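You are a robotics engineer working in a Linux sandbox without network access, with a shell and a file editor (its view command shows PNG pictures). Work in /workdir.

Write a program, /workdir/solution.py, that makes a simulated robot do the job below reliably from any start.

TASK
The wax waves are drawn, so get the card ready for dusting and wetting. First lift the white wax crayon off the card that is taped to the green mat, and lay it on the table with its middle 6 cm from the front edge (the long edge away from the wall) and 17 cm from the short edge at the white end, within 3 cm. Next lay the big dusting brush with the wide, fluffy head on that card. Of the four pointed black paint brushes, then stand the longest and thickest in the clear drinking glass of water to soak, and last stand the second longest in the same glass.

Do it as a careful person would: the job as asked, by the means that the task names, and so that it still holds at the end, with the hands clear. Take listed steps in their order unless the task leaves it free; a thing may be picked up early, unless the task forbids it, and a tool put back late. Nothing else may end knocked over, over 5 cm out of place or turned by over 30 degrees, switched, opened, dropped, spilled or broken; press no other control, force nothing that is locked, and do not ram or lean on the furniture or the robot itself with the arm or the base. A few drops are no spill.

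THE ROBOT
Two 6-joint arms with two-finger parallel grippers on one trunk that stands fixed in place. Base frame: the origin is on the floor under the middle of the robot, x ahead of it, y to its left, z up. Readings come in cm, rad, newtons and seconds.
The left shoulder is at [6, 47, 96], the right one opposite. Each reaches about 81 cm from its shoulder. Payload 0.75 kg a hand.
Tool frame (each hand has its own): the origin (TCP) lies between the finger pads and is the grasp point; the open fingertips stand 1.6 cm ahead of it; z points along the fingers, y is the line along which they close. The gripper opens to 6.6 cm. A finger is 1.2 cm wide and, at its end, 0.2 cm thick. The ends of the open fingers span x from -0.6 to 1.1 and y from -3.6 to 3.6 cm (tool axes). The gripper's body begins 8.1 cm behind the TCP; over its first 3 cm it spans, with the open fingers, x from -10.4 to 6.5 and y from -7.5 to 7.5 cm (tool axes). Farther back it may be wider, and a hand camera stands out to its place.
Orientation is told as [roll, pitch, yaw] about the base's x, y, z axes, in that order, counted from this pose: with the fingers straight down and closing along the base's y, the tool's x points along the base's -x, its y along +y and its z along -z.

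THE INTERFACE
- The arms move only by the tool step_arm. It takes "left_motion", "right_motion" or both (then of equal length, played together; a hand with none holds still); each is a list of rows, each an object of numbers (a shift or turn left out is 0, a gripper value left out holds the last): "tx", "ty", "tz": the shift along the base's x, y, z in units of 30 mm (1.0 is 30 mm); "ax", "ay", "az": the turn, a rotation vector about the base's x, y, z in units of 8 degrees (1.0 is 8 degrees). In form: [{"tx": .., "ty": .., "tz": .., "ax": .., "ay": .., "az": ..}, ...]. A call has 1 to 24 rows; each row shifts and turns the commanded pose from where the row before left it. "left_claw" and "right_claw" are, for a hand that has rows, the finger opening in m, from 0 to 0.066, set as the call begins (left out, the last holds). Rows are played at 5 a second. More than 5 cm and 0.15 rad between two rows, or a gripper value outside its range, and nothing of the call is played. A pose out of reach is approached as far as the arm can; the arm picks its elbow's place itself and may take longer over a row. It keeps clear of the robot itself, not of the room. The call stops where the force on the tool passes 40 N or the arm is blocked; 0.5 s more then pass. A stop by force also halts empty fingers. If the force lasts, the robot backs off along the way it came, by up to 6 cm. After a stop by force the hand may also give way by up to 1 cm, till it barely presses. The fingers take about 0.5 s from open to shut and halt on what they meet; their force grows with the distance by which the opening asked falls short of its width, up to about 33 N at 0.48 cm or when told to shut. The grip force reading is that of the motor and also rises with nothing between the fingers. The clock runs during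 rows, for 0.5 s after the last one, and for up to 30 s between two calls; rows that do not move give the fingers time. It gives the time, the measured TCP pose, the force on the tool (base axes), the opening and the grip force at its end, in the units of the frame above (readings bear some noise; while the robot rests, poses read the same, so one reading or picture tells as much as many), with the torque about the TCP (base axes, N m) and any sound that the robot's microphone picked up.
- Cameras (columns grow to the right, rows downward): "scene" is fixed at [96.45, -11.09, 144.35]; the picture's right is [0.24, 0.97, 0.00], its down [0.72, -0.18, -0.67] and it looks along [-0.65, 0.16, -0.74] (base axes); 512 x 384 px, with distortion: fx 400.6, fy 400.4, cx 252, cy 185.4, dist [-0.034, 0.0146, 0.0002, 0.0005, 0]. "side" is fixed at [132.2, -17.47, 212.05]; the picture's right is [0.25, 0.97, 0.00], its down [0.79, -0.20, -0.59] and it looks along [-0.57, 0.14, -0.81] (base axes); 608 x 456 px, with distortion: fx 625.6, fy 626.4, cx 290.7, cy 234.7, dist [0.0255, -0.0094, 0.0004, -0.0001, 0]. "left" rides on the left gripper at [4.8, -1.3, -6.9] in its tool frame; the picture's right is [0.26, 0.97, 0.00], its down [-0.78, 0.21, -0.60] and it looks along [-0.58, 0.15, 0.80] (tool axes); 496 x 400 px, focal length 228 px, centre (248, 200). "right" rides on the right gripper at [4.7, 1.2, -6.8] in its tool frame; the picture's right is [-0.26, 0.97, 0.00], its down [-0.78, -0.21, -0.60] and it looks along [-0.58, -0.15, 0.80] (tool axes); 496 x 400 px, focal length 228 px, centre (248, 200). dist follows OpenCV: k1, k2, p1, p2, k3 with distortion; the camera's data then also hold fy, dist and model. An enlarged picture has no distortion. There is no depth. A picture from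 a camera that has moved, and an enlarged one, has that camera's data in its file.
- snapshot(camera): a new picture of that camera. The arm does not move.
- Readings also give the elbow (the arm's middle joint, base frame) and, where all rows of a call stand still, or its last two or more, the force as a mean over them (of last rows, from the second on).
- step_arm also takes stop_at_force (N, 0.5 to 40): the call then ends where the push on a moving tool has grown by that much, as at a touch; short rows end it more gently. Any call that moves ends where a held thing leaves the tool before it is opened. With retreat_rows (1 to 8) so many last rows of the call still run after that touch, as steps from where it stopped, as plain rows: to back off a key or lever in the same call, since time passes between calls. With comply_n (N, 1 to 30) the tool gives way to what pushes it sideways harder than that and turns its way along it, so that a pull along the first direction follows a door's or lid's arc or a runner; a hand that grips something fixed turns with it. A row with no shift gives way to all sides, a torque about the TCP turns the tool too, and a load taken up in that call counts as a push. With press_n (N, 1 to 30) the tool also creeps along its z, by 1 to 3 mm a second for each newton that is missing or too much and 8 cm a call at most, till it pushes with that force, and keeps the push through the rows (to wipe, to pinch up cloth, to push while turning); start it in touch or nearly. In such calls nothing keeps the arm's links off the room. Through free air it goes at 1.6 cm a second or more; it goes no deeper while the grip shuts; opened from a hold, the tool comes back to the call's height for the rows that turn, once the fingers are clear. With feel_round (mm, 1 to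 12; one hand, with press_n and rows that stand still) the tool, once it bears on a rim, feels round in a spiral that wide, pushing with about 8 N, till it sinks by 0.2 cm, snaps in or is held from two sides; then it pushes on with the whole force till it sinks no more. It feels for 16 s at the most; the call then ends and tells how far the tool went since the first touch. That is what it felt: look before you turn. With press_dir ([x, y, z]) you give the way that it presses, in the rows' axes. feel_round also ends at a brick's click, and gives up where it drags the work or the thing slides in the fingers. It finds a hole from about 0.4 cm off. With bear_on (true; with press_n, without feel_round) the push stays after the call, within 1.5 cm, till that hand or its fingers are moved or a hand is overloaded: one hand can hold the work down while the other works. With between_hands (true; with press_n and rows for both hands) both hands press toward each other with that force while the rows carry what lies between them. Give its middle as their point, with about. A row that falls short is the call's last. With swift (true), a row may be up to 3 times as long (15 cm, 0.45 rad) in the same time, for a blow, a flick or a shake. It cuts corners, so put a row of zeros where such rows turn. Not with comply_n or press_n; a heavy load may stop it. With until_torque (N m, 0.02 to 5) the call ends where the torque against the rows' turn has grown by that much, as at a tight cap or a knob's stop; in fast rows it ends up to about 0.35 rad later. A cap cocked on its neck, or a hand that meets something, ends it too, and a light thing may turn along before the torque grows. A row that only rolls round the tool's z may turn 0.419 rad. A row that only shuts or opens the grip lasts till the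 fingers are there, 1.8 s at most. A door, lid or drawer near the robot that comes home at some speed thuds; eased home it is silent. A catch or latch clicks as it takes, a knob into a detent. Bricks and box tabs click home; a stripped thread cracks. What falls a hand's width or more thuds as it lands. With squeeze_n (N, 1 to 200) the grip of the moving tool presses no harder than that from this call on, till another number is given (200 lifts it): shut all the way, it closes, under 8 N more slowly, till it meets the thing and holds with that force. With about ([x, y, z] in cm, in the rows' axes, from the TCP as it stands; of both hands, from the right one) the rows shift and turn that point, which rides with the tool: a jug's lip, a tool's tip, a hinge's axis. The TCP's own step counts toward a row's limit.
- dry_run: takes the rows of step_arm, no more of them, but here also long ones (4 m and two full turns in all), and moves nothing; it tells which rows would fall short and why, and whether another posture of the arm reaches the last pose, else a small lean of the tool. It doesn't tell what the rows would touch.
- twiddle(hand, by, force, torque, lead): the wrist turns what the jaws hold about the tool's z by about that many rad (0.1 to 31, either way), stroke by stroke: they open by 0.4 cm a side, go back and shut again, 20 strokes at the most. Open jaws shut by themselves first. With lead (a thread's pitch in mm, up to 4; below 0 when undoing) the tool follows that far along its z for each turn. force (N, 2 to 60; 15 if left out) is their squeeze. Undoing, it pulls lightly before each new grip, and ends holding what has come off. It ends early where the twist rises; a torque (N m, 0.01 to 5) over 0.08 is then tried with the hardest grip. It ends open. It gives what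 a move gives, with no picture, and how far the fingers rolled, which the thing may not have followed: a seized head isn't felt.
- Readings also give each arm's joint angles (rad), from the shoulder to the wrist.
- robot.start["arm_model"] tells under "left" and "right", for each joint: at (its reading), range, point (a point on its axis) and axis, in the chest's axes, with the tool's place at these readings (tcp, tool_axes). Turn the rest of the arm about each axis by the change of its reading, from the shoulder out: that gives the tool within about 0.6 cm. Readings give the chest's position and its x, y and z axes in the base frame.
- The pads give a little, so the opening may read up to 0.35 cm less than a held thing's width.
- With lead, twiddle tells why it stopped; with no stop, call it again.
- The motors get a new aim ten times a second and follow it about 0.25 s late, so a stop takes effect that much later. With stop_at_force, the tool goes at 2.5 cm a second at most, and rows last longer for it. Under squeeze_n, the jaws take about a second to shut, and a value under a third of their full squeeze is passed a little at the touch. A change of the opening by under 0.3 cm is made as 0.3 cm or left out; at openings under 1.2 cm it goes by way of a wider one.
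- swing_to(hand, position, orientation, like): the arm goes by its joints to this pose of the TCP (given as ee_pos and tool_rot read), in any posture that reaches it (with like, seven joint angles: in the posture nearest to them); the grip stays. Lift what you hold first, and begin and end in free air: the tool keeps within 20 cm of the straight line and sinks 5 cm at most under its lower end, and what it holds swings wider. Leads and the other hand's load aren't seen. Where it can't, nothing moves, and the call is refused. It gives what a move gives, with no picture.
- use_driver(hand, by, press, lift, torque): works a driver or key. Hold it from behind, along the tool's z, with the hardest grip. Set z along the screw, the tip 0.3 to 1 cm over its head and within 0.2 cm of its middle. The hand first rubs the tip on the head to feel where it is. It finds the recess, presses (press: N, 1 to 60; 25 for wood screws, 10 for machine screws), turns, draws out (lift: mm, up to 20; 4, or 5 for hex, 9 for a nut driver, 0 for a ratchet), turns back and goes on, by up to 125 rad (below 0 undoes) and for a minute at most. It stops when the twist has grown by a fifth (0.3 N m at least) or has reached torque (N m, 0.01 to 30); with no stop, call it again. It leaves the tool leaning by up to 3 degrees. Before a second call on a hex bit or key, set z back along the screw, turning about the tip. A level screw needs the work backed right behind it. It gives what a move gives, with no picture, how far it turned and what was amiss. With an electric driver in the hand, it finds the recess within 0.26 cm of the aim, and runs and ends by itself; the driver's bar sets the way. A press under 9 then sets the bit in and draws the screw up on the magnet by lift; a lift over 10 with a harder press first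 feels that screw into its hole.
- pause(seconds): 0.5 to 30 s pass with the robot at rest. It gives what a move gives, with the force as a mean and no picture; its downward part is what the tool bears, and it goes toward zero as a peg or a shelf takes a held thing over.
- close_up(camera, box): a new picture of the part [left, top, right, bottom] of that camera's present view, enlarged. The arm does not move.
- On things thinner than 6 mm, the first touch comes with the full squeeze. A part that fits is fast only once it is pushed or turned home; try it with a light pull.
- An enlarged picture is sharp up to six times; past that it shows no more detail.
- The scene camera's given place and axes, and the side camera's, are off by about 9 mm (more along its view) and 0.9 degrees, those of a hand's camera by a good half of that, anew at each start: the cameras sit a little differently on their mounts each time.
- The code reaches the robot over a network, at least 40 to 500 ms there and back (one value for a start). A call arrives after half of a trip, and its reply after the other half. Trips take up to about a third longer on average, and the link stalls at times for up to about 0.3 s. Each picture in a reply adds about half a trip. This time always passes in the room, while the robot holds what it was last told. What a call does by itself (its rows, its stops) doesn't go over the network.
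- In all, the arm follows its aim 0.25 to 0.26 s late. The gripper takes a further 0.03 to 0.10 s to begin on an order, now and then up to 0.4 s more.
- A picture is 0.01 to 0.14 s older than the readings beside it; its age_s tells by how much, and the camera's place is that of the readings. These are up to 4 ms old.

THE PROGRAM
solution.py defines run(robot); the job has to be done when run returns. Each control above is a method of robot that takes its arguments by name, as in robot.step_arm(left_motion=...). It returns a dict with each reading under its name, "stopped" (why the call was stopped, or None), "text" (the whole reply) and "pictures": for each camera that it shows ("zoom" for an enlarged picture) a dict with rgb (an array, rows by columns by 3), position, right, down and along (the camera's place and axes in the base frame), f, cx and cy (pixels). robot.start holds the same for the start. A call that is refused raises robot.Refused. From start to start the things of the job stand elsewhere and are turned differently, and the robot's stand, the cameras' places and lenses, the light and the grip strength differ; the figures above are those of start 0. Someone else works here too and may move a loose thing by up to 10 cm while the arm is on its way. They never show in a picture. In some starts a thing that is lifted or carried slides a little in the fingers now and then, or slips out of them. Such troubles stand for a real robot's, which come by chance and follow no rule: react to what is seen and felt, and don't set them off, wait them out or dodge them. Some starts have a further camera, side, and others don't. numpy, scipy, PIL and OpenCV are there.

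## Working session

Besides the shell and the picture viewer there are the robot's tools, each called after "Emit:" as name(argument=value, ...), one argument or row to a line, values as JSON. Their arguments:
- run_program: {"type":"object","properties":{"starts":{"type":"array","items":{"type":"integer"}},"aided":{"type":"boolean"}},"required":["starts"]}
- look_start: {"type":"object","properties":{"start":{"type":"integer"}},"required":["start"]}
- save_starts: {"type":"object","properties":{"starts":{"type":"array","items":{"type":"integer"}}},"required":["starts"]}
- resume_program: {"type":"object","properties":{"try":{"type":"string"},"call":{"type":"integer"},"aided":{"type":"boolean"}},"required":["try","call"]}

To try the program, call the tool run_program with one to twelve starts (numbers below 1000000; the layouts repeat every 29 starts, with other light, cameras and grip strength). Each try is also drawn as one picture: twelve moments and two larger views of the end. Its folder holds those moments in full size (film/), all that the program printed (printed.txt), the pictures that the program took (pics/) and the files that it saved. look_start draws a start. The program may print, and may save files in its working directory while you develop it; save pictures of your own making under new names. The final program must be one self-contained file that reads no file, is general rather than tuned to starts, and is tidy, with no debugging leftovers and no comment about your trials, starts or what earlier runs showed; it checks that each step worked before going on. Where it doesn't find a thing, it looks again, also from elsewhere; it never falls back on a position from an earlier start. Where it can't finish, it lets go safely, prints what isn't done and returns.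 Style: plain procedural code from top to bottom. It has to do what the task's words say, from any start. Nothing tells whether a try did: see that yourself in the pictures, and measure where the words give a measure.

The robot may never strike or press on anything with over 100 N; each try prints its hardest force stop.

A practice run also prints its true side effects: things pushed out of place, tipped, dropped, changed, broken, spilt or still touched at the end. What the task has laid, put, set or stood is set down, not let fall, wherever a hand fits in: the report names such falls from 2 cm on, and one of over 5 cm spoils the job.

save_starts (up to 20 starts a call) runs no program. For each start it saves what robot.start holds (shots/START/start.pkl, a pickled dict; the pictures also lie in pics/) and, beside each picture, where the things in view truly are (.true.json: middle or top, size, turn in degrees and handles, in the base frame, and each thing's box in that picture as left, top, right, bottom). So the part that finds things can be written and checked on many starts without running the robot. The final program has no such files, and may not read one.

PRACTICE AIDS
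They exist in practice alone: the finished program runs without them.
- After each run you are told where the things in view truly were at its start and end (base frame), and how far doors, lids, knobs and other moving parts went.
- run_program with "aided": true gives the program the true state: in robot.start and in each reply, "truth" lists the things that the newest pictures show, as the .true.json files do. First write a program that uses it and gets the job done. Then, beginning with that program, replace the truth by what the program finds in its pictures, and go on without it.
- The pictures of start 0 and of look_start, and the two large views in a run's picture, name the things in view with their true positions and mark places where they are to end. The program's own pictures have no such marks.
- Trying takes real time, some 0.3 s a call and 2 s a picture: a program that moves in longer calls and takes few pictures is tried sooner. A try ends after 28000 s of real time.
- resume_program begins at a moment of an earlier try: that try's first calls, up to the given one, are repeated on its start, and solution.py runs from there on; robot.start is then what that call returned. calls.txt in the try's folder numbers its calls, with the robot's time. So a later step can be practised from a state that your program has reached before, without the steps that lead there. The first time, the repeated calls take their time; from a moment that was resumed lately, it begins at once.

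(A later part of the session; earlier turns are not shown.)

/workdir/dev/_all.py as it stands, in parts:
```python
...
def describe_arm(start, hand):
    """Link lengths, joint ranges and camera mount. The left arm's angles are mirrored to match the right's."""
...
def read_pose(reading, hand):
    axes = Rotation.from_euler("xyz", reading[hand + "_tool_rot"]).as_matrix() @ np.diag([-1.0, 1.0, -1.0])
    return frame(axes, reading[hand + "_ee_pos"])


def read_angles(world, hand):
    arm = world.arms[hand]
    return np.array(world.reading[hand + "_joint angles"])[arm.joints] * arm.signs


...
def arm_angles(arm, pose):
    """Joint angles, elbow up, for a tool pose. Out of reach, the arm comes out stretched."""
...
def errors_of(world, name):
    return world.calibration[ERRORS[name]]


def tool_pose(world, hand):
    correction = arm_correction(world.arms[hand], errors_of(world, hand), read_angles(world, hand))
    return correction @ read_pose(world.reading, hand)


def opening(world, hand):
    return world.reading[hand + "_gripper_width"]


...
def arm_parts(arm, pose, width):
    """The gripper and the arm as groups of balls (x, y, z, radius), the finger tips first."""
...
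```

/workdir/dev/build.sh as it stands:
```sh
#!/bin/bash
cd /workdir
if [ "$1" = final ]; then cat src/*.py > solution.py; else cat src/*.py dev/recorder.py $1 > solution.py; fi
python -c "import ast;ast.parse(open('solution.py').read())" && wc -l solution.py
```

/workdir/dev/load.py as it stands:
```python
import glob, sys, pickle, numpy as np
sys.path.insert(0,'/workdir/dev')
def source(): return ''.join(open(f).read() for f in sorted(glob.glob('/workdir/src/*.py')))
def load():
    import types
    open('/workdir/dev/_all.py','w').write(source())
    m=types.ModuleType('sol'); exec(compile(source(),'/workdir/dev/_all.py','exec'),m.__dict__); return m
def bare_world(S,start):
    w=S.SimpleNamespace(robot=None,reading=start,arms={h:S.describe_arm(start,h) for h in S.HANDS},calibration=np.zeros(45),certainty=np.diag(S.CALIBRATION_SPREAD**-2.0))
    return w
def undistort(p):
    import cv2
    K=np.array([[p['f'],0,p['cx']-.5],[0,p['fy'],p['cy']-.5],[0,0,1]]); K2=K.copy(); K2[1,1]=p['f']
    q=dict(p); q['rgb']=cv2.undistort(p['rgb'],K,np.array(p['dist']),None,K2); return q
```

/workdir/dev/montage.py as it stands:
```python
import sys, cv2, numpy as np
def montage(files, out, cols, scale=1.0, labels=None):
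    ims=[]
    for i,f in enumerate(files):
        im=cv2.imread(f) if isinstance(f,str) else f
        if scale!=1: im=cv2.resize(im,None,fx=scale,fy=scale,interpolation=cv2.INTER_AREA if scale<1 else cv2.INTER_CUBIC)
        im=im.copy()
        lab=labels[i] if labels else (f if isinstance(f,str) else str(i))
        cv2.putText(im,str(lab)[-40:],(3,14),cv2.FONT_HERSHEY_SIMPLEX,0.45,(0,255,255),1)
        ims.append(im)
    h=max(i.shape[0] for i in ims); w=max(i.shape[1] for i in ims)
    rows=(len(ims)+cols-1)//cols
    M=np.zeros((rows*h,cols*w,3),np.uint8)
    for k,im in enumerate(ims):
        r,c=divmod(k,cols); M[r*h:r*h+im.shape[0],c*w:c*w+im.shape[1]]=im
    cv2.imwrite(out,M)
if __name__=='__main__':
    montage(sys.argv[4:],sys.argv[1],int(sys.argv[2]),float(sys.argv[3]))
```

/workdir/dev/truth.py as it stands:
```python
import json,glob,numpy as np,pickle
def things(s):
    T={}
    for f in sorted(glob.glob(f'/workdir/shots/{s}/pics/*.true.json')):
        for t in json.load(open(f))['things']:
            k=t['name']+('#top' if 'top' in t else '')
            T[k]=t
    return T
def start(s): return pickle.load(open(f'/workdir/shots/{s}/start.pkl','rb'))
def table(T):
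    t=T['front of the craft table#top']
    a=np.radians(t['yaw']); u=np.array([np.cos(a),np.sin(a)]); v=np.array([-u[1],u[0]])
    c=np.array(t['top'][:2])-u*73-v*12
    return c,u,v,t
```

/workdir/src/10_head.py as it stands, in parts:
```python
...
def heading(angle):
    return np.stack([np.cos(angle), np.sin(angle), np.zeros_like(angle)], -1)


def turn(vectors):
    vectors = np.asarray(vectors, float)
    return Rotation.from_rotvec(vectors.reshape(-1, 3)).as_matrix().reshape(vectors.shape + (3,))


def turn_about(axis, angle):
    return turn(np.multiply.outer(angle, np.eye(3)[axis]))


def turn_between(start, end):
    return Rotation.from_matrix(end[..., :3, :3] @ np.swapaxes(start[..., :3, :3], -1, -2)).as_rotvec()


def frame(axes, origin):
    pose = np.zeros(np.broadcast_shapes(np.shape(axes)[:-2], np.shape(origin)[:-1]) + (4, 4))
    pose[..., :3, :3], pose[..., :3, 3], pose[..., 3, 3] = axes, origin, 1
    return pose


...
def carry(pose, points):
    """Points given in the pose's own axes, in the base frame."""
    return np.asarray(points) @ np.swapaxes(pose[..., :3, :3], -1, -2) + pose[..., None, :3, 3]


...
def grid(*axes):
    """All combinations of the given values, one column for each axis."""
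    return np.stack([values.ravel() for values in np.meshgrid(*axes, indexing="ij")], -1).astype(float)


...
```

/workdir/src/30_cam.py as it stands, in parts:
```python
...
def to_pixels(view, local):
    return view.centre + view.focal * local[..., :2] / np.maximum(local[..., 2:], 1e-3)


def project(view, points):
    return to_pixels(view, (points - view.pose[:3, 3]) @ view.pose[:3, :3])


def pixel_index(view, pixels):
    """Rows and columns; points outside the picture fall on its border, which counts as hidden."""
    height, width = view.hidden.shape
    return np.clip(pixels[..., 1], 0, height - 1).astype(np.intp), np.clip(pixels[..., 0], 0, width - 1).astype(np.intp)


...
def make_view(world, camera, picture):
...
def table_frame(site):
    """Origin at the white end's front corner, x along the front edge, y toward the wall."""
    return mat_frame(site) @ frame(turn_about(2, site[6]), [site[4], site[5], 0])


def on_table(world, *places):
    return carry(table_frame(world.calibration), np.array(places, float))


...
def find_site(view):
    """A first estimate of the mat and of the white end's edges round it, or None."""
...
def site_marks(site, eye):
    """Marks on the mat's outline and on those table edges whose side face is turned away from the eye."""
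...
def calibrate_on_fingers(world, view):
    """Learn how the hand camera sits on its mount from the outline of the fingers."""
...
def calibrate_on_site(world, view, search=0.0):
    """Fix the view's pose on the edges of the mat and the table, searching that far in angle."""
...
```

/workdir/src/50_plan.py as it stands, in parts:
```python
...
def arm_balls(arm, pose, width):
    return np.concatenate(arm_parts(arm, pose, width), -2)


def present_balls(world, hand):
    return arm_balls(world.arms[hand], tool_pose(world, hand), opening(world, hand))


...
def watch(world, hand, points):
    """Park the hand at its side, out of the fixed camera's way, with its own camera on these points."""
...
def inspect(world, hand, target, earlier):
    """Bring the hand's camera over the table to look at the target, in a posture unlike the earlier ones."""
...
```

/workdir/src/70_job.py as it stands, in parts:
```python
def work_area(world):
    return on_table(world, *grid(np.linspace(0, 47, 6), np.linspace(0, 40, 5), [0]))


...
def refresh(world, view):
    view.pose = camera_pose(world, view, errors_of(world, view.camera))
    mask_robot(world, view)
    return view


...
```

```bash
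cd /workdir && python - <<'E'
p='src/50_plan.py'; s=open(p).read()
s=s.replace('''    return np.concatenate(arm_parts(arm, pose, width), -2)
''','''    return np.concatenate(arm_parts(arm, pose, width)[:-1], -2)
''').replace('''    return arm_balls(world.arms[hand], tool_pose(world, hand), opening(world, hand))
''','''    return np.concatenate(arm_parts(world.arms[hand], tool_pose(world, hand), opening(world, hand)))
''')
open(p,'w').write(s)
E
cat > dev/fake.py <<'E'
from load import *
import truth
from scipy.spatial.transform import Rotation as Rot
np.set_printoptions(suppress=True,linewidth=200,precision=2)
class Fake:
    class Refused(Exception): pass
    def __init__(self,S,start):
        self.S=S; self.start=start; self.r={k:v for k,v in start.items() if k!='pictures'}; self.arms={h:S.describe_arm(start,h) for h in S.HANDS}; self.rows=0; self.calls=0
    def step_arm(self,**k):
        S=self.S; self.calls+=1
        for h in S.HANDS:
            rows=k.get(h+'_motion')
            if not rows: continue
            P=S.read_pose(self.r,h); self.rows+=len(rows); assert len(rows)<=24
            for row in rows:
                t=np.array([row.get(a,0) for a in ('tx','ty','tz')])*3; w=np.array([row.get(a,0) for a in ('ax','ay','az')])*np.radians(8)
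                assert np.linalg.norm(t)<=5 and np.linalg.norm(w)<=.15,(t,w)
                P=S.frame(S.turn(w)@P[:3,:3],P[:3,3]+t)
            self.r=dict(self.r); arm=self.arms[h]
            self.r[h+'_ee_pos']=P[:3,3]; self.r[h+'_tool_rot']=Rot.from_matrix(P[:3,:3]@np.diag([-1.,1,-1])).as_euler('xyz')
            q=np.zeros(7); q[arm.joints]=S.arm_angles(arm,P)*arm.signs; self.r[h+'_joint angles']=q
            if h+'_claw' in k: self.r[h+'_gripper_width']=k[h+'_claw']*100
        return self.r
def fake_world(S,s):
    d=truth.start(s); w=bare_world(S,d); w.robot=Fake(S,d); w.things={}; w.load=None
    T=truth.things(s); c,u,v,t=truth.table(T); a=np.arctan2(u[1],u[0])
    w.calibration[:7]=np.r_[c+39*u+17*v,76,a,-39,-17,0]
    return w,T
E
cat > dev/t5.py <<'E'
from fake import *
import time
S=load()
for s in range(8):
    w,T=fake_world(S,s); t=time.time()
    for h in S.HANDS:
        S.watch(w,h,S.grid(np.linspace(22, 70, 6), np.linspace(-28, 28, 6), [75])); print(s,h,'park',S.tool_pose(w,h)[:3,3],S.read_angles(w,h))
    if s in (0,2):
      for h in S.HANDS:
        e=[]
        for place in [(24, 10, 0), (34, 14, 0), (20, 8, 0), (34, 14, 0)]:
            S.inspect(w,h,S.on_table(w,place)[0],e); print('   ',h,S.tool_pose(w,h)[:3,3],e[-1])
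        S.watch(w,h,S.work_area(w))
    print(w.robot.rows,w.robot.calls,time.time()-t)
E
python dev/t5.py
```

```text
0 left park [ 41.31  32.36 110.63] [-0.02  0.01  1.59 -0.78  1.59 -0.45]
0 right park [ 40.57 -32.53 110.46] [-0.01 -0.03  1.67  0.83  1.55  0.64]
    left [46.76  5.42 98.4 ] [-0.72  0.72  0.75 -0.23  1.47 -1.2 ]
    left [46.71 -2.03 97.75] [-0.98  0.68  0.94  0.41  1.    2.27]
    left [32.41  8.19 98.25] [-1.11  0.06  1.93  0.6   0.59  1.82]
    left [48.06 10.54 97.69] [-0.58  0.31  1.66 -0.78  0.55 -1.76]
    right [49.48 -9.39 97.83] [0.58 0.74 0.77 0.38 1.51 1.65]
    right [52.06 -8.47 98.52] [ 0.76  0.64  0.93 -0.2   1.2  -2.01]
    right [34.89 -7.91 98.06] [ 0.95  0.14  1.77 -0.07  0.7   2.45]
    right [ 47.62 -22.06  97.92] [0.34 0.12 1.93 0.97 0.62 1.61]
248 17 1.1716177463531494
1 left park [ 40.17  32.68 110.12] [ 0.02 -0.05  1.72 -0.85  1.52 -0.76]
1 right park [ 40.61 -32.55 110.27] [-0.01 -0.02  1.67  0.83  1.55  0.64]
26 2 0.1472640037536621
2 left park [ 42.06  31.59 111.38] [-0.07  0.06  1.48 -0.7   1.63 -0.15]
2 right park [ 40.59 -32.49 110.27] [-0.   -0.03  1.67  0.83  1.55  0.64]
    left [35.61  1.02 97.85] [-0.88  0.62  0.97 -0.34  1.46 -1.32]
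    left [ 29.85 -10.68  97.71] [-1.25  0.71  0.85  0.26  1.16  2.5 ]
    left [23.77  7.84 97.98] [-1.22 -0.06  2.05  0.3   0.57  2.35]
    left [27.89 -3.66 97.87] [-1.18  0.3   1.59  0.1   0.61 -2.54]
    right [ 36.64 -11.41  98.09] [0.74 0.42 1.27 0.28 1.5  0.6 ]
    right [ 34.36 -19.51  98.47] [ 0.77 -0.04  1.91  0.    0.97 -2.45]
    right [28.23  2.16 98.34] [ 1.22  0.73  0.73 -0.22  1.7  -2.45]
    right [ 30.96 -22.89  97.54] [ 0.69 -0.26  2.22  0.22  0.74  2.43]
270 18 1.0586085319519043
3 left park [ 40.15  32.69 110.17] [ 0.02 -0.05  1.72 -0.85  1.52 -0.76]
3 right park [ 40.6  -32.51 110.21] [-0.01 -0.03  1.68  0.83  1.55  0.64]
27 2 0.14900898933410645
4 left park [ 42.09  31.59 111.39] [-0.07  0.06  1.48 -0.7   1.63 -0.15]
4 right park [ 42.24 -31.1  111.69] [0.09 0.07 1.44 0.67 1.64 0.03]
26 2 0.16697263717651367
5 left park [ 42.08  31.55 111.46] [-0.07  0.06  1.47 -0.7   1.63 -0.15]
5 right park [ 40.62 -32.6  110.17] [-0.01 -0.02  1.68  0.83  1.55  0.63]
22 2 0.15356731414794922
6 left park [ 40.24  32.7  110.17] [ 0.02 -0.05  1.72 -0.85  1.52 -0.76]
6 right park [ 41.68 -32.04 110.78] [0.04 0.04 1.55 0.75 1.6  0.33]
24 2 0.15428590774536133
7 left park [ 42.07  31.6  111.45] [-0.07  0.06  1.48 -0.7   1.63 -0.15]
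7 right park [ 41.58 -31.99 110.83] [0.04 0.03 1.55 0.75 1.6  0.33]
20 2 0.1625361442565918
```

```bash
cd /workdir && dev/build.sh
```

```text
761 solution.py
```

Emit:
run_program(
  starts=[2,1],
  aided=true,
)

```text
start 2: the program ran to its end; ended at 69 s after 30 calls; force stops 0; side effects: none; picture: runs/008_start2/film.png
truly, at the start (base frame, cm): white wax crayon middle [37.9, -17.8, 76.7], turned 79.0 degrees; front of the craft table top [35.5, -55.0, 76.0], turned -90.0 degrees; soft dusting brush middle [34.0, -6.0, 77.0], turned 0.0 degrees; watercolour card middle [38.8, -18.9, 76.2], turned -90.0 degrees; thick paint brush middle [48.1, 6.3, 76.6], turned 4.0 degrees; brush glass top [42.5, 15.7, 77.2], turned -175.0 degrees; medium paint brush middle [31.2, 7.0, 76.4], turned 72.0 degrees; right-edge tape strip middle [38.9, -24.4, 76.3], turned -179.0 degrees; small craft mat middle [39.0, -19.0, 76.1], turned -90.0 degrees; top-edge tape strip middle [45.7, -18.9, 76.2], turned -90.0 degrees; bottom-edge tape strip middle [31.8, -18.9, 76.2], turned -90.0 degrees; left-edge tape strip middle [39.0, -13.5, 76.3], turned 180.0 degrees; brush glass middle [42.5, 15.7, 80.6], turned -175.0 degrees; practice card middle [61.0, -16.0, 76.0], turned -86.0 degrees; fine paint brush middle [62.2, -32.6, 76.3], turned 4.0 degrees; thin paint brush middle [64.2, -33.5, 76.4], turned 7.0 degrees
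truly, at the end (base frame, cm): white wax crayon middle [37.9, -17.8, 76.7], turned 79.0 degrees; front of the craft table top [35.5, -55.0, 76.0], turned -90.0 degrees; soft dusting brush middle [34.0, -6.0, 77.0], turned 0.0 degrees; watercolour card middle [38.8, -18.9, 76.2], turned -90.0 degrees; thick paint brush middle [48.1, 6.3, 76.6], turned 4.0 degrees; brush glass top [42.5, 15.7, 77.2], turned -175.0 degrees; medium paint brush middle [31.2, 7.0, 76.4], turned 72.0 degrees; right-edge tape strip middle [38.9, -24.4, 76.3], turned -179.0 degrees; bottom-edge tape strip middle [31.8, -18.9, 76.2], turned -90.0 degrees; small craft mat middle [39.0, -19.0, 76.1], turned -90.0 degrees; top-edge tape strip middle [45.7, -18.9, 76.2], turned -90.0 degrees; left-edge tape strip middle [39.0, -13.5, 76.3], turned 180.0 degrees; brush glass middle [42.5, 15.7, 80.6], turned -175.0 degrees; fine paint brush middle [62.2, -32.6, 76.3], turned 4.0 degrees; thin paint brush middle [64.2, -33.5, 76.4], turned 7.0 degrees; practice card middle [61.0, -16.0, 76.0], turned -86.0 degrees
True
left True True [-0.9   0.65  0.88 -0.3   1.58 -0.96]
left True True [-1.27  0.66  1.    0.26  1.11  2.48]
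left True True [-1.25 -0.16  2.13  0.31  0.56  2.34]
left True True [-1.18  0.2   1.71  0.01  0.56 -2.46]
right True True [0.8  0.42 1.28 0.29 1.48 0.64]
right True True [ 0.85  0.02  1.84 -0.03  1.01 -2.35]
right True True [ 1.42  0.66  0.9  -0.41  1.58 -2.26]
right True True [ 0.78 -0.23  2.19  0.17  0.73  2.56]
scene True
left True
right True
corner [21.72 20.29 75.77] -89.53 mat [[39.15 17.06  0.  ]]
cpu 4.1 pictures 12

start 1: the program ran to its end; ended at 75 s after 29 calls; force stops 0; side effects: none; picture: runs/008_start1/film.png
truly, at the start (base frame, cm): white wax crayon middle [60.6, -7.0, 76.7], turned 124.0 degrees; front of the craft table top [85.2, -35.0, 76.0], turned -45.0 degrees; soft dusting brush middle [50.4, -2.5, 77.0], turned 49.0 degrees; watercolour card middle [62.0, -7.1, 76.2], turned -45.0 degrees; thick paint brush middle [54.9, 14.9, 76.6], turned 136.0 degrees; brush glass top [41.7, 10.6, 77.2], turned -39.0 degrees; medium paint brush middle [44.2, 2.9, 76.4], turned 44.0 degrees; brush glass middle [41.7, 10.6, 80.6], turned -39.0 degrees; bottom-edge tape strip middle [57.1, -12.0, 76.2], turned -45.0 degrees; left-edge tape strip middle [58.3, -3.2, 76.3], turned -135.0 degrees; small craft mat middle [62.2, -7.0, 76.1], turned -45.0 degrees; right-edge tape strip middle [66.0, -10.9, 76.3], turned -134.0 degrees; top-edge tape strip middle [66.9, -2.2, 76.2], turned -45.0 degrees; flat greeting card middle [64.3, 19.1, 76.0], turned -48.0 degrees
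truly, at the end (base frame, cm): white wax crayon middle [60.6, -7.0, 76.7], turned 124.0 degrees; soft dusting brush middle [50.4, -2.5, 77.0], turned 49.0 degrees; watercolour card middle [62.0, -7.1, 76.2], turned -45.0 degrees; thick paint brush middle [54.9, 14.9, 76.6], turned 136.0 degrees; brush glass top [41.7, 10.6, 77.2], turned -39.0 degrees; medium paint brush middle [44.2, 2.9, 76.4], turned 44.0 degrees; brush glass middle [41.7, 10.6, 80.6], turned -39.0 degrees; bottom-edge tape strip middle [57.1, -12.0, 76.2], turned -45.0 degrees; wiping cloth middle [41.8, 67.0, 88.3], its own corners [[27.4, 67.3, 88.3], [41.0, 53.0, 88.3], [55.5, 66.5, 88.4], [41.9, 80.9, 88.3]], 100% lying open; left-edge tape strip middle [58.3, -3.2, 76.3], turned -135.0 degrees; small craft mat middle [62.2, -7.0, 76.1], turned -45.0 degrees; right-edge tape strip middle [66.0, -10.9, 76.3], turned -134.0 degrees; flat greeting card middle [64.3, 19.1, 76.0], turned -48.0 degrees
True
left True True [-0.68  0.61  1.06 -0.36  1.28 -1.86]
left True True [-0.91  0.78  0.78  0.2   1.17  2.43]
left True True [-0.98  0.13  1.88  0.21  0.59  2.23]
left True True [-0.58  0.28  1.72 -0.79  0.67 -1.37]
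right True True [0.61 0.61 1.1  0.38 1.32 1.59]
right True True [ 0.68  0.79  0.69 -0.02  1.39 -2.57]
right True True [ 1.17  0.17  1.86 -0.61  0.64 -2.52]
right True True [0.73 0.22 1.68 0.01 0.63 2.5 ]
scene True
left False
right True
corner [22.79  8.94 75.51] -45.37 mat [[39.1  17.18  0.  ]]
cpu 4.1 pictures 12
```

```bash
cd /workdir && cat > dev/logs.py <<'E'
from load import *
import cv2, truth as TR
from montage import montage
np.set_printoptions(suppress=True,linewidth=200,precision=2)
NAMES={'white wax crayon':'white crayon','soft dusting brush':'dusting brush','thick paint brush':'longest paint brush','medium paint brush':'second longest paint brush','brush glass':'glass','thin paint brush':'third longest paint brush'}
def open_log(run): return pickle.load(open(f'/workdir/runs/{run}/log.pkl','rb'))
def world_at(S,L,i,final=False):
    e=L['views'][i]; w=bare_world(S,L['start']); w.reading=e['reading']; w.calibration=(L['calibration'] if final else e['calibration']).copy(); w.certainty=e['certainty'].copy()
    w.things=dict(e['things']); w.load=e['load']; w.robot=S.SimpleNamespace(start=L['start']); return w
def picture(e):
    v=e['view']; G=v['given']
    return dict(rgb=cv2.imdecode(v['png'],1),right=G[:3,0],down=G[:3,1],along=G[:3,2],position=G[:3,3],f=v['focal'],cx=v['centre'][0],cy=v['centre'][1])
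def view_at(S,L,i,w=None):
    e=L['views'][i]; w=w or world_at(S,L,i); return S.make_view(w,e['view']['camera'],picture(e))
def true_table(L):
    t=[t for t in L['start']['truth'] if t['name']=='small craft mat'][0]
    A=abs(t['yaw']+90)<5; a=np.radians(-90 if A else -45); c=(22,20,76) if A else (22.63,8.485,76)
    T=np.eye(4); T[:2,:2]=[[np.cos(a),-np.sin(a)],[np.sin(a),np.cos(a)]]; T[:3,3]=c; return T
def true_pose(S,t):
    yaw=np.radians(t['yaw']); return S.frame(S.turn_about(2,yaw),np.array(t['centre'],float))
def to_mine(S,L,w): return S.table_frame(w.calibration)@np.linalg.inv(true_table(L))
def bgr(v,hidden=True):
    im=v.rgb[...,::-1].astype(np.uint8).copy()
    if hidden:
        c=cv2.findContours(v.hidden.astype(np.uint8),cv2.RETR_LIST,cv2.CHAIN_APPROX_NONE)[0]; cv2.drawContours(im,c,-1,(255,0,255),1)
    return im
def dots(S,im,v,pts,col=(0,0,255),r=1):
    for p in S.project(v,np.asarray(pts).reshape(-1,3)):
        if np.all(np.abs(p)<5000): cv2.circle(im,(int(p[0]),int(p[1])),r,col,-1)
E
cat > dev/t6.py <<'E'
from logs import *
S=load(); L=open_log(sys.argv[1]); ims=[]
for i,e in enumerate(L['views']):
    w=world_at(S,L,i,True); v=view_at(S,L,i,w); im=bgr(v); M=to_mine(S,L,w)
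    for n,t in e['truth'].items():
        if n in NAMES:
            P=M@true_pose(S,t)
            pts=S.heading(np.linspace(0,6.28,24))*3.85+[0,0,4.6] if n=='brush glass' else np.outer(np.linspace(-.5,.5,7),[t['size'][0],0,0])
            dots(S,im,v,S.carry(P,pts))
    dots(S,im,v,S.site_marks(w.calibration,[np.array([0,0,50.]),np.array([9,9,50.])])[::3,0],(0,255,255))
    ims.append(im)
montage(ims,'dev/m1.png',4,0.9)
E
python dev/t6.py 008_start1
```

```text
(no output)
```

View /workdir/dev/m1.png

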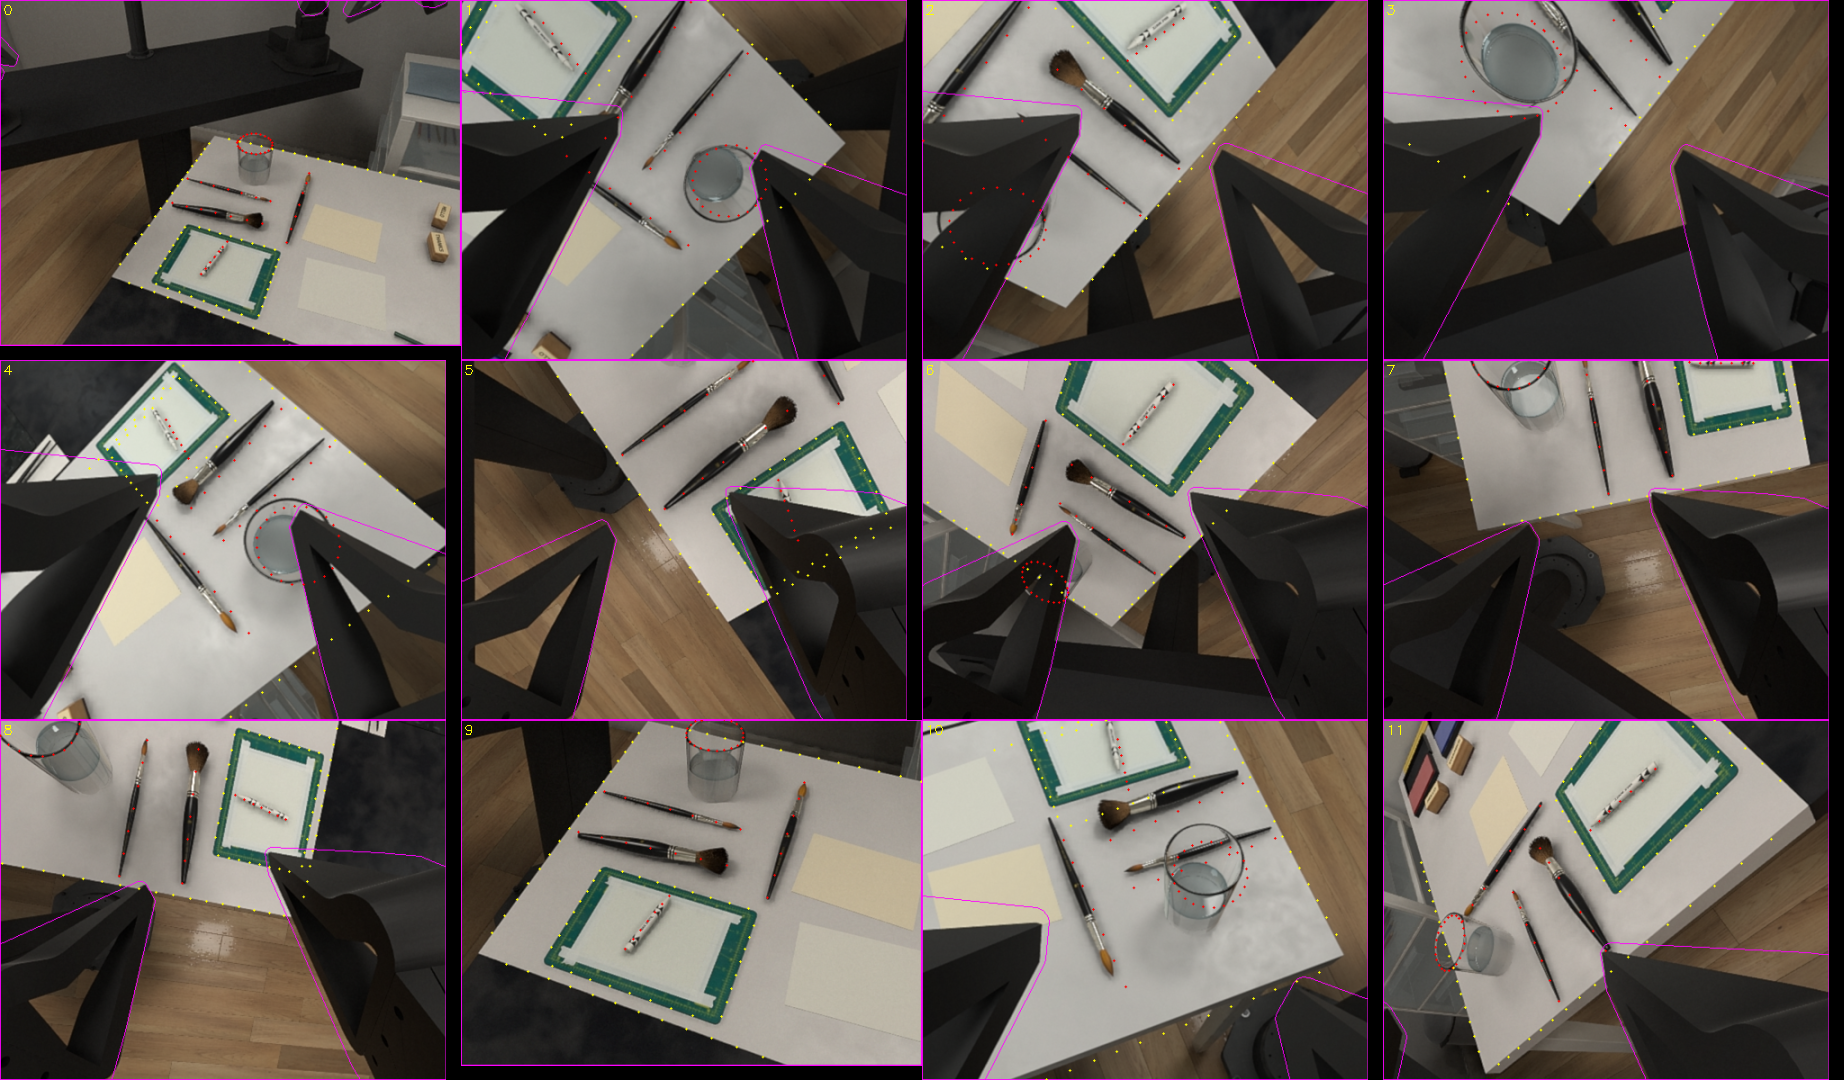

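```bash
cd /workdir && cat > dev/t7.py <<'E'
from logs import *
S=load(); L=open_log(sys.argv[1]); ims=[]
w=world_at(S,L,0); w.calibration[:7]=S.find_site(view_at(S,L,0,w))
mm=S.match_marks; last={}
def spy(view,marks,trials,spread):
    r=mm(view,marks,trials,spread); last.update(r=r,marks=marks); return r
S.match_marks=spy
done=set()
for i,e in enumerate(L['views']):
    w.reading=e['reading']; v=view_at(S,L,i,w); c=v.camera
    if c!='scene' and c not in done:
        print('fingers',S.calibrate_on_fingers(w,v),S.errors_of(w,c)[:6]); S.refresh(w,v)
    pose=v.pose.copy(); im=bgr(v)
    ok=S.calibrate_on_site(w,v,0 if c=='scene' else .05 if c in done else .11); done.add(c)
    m,found,_=last['r']; px=S.to_pixels(v,last['marks'][:,0]); exp=~v.hidden[S.pixel_index(v,px)]
    for p in px[exp]: cv2.circle(im,(int(p[0]),int(p[1])),1,(0,255,255),-1)
    for p in found: cv2.circle(im,(int(p[0]),int(p[1])),2,(0,0,255),-1)
    d=np.linalg.inv(pose)@v.pose
    print(i,c,ok,m.sum(),exp.sum(),'moved',d[:3,3],np.degrees(S.turn_between(np.eye(4),d)),'own',(np.linalg.inv(v.model_pose)@v.pose)[:3,3] if ok else '')
    ims.append(im)
print(w.calibration[:7]); 
for c in S.HANDS: print(S.errors_of(w,c)[:3],S.errors_of(w,c)[3:]*100)
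montage([ims[int(k)] for k in sys.argv[2:]] or ims,'dev/m1.png',4,0.9)
E
python dev/t7.py 008_start1 1 2 3 4
```

```text
0 scene True 183 232 moved [0.   0.05 0.12] [-0.15 -0.06  0.08] own [0. 0. 0.]
fingers True [-0.18  0.16  0.22 -0.01 -0.    0.  ]
1 left True 77 105 moved [ 0.04 -0.09 -0.25] [ 0.21 -1.1   1.11] own [-0.01 -0.   -0.  ]
2 left True 112 133 moved [ 0.03 -0.73  1.42] [-1.68 -0.03  0.53] own [-0.11  0.06  0.1 ]
3 left True 52 66 moved [ 1.28 -1.14 -0.54] [ 1.82  0.53 -0.21] own [-0.07 -0.34 -0.15]
4 left True 103 165 moved [0.53 0.71 0.9 ] [-1.56  0.47  0.38] own [0.16 0.09 0.21]
fingers True [ 0.67 -0.25 -1.03  0.   -0.    0.02]
5 right True 105 116 moved [0.47 0.33 1.07] [ 2.1  -1.83  2.22] own [-0.01  0.03  0.02]
6 right True 129 141 moved [ 0.2  -1.16  0.43] [-1.17 -0.97  0.07] own [ 0.03 -0.22  0.22]
7 right True 84 89 moved [0.52 0.46 0.01] [-0.06 -0.29  1.03] own [ 0.06 -0.16  0.25]
8 right True 150 150 moved [-0.02 -0.1   0.19] [-0.26 -0.35 -0.1 ] own [-0.01 -0.04  0.12]
9 scene True 219 222 moved [0.04 0.16 0.08] [0.1  0.06 0.01] own [ 0.  0. -0.]
10 left True 101 143 moved [0.29 0.41 0.9 ] [-1.44  1.64 -0.62] own [0.1  0.18 0.18]
11 right True 135 146 moved [-0.25  0.33 -0.03] [-0.73 -0.28 -0.92] own [0.12 0.09 0.04]
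[62.35 -6.6  75.44  2.36 39.11 17.14  3.14]
[-0.25  0.13  0.15] [-1.59  0.42  0.24  1.15 -4.   -4.04 -0.29 -0.12  2.95  2.72  4.94  4.56 -1.2 ]
[ 0.65 -0.27 -1.  ] [ 0.5   0.25  1.62 -2.05  0.23 -1.17  6.76  0.21  2.09 -0.8   2.63 -0.13  0.12]
```

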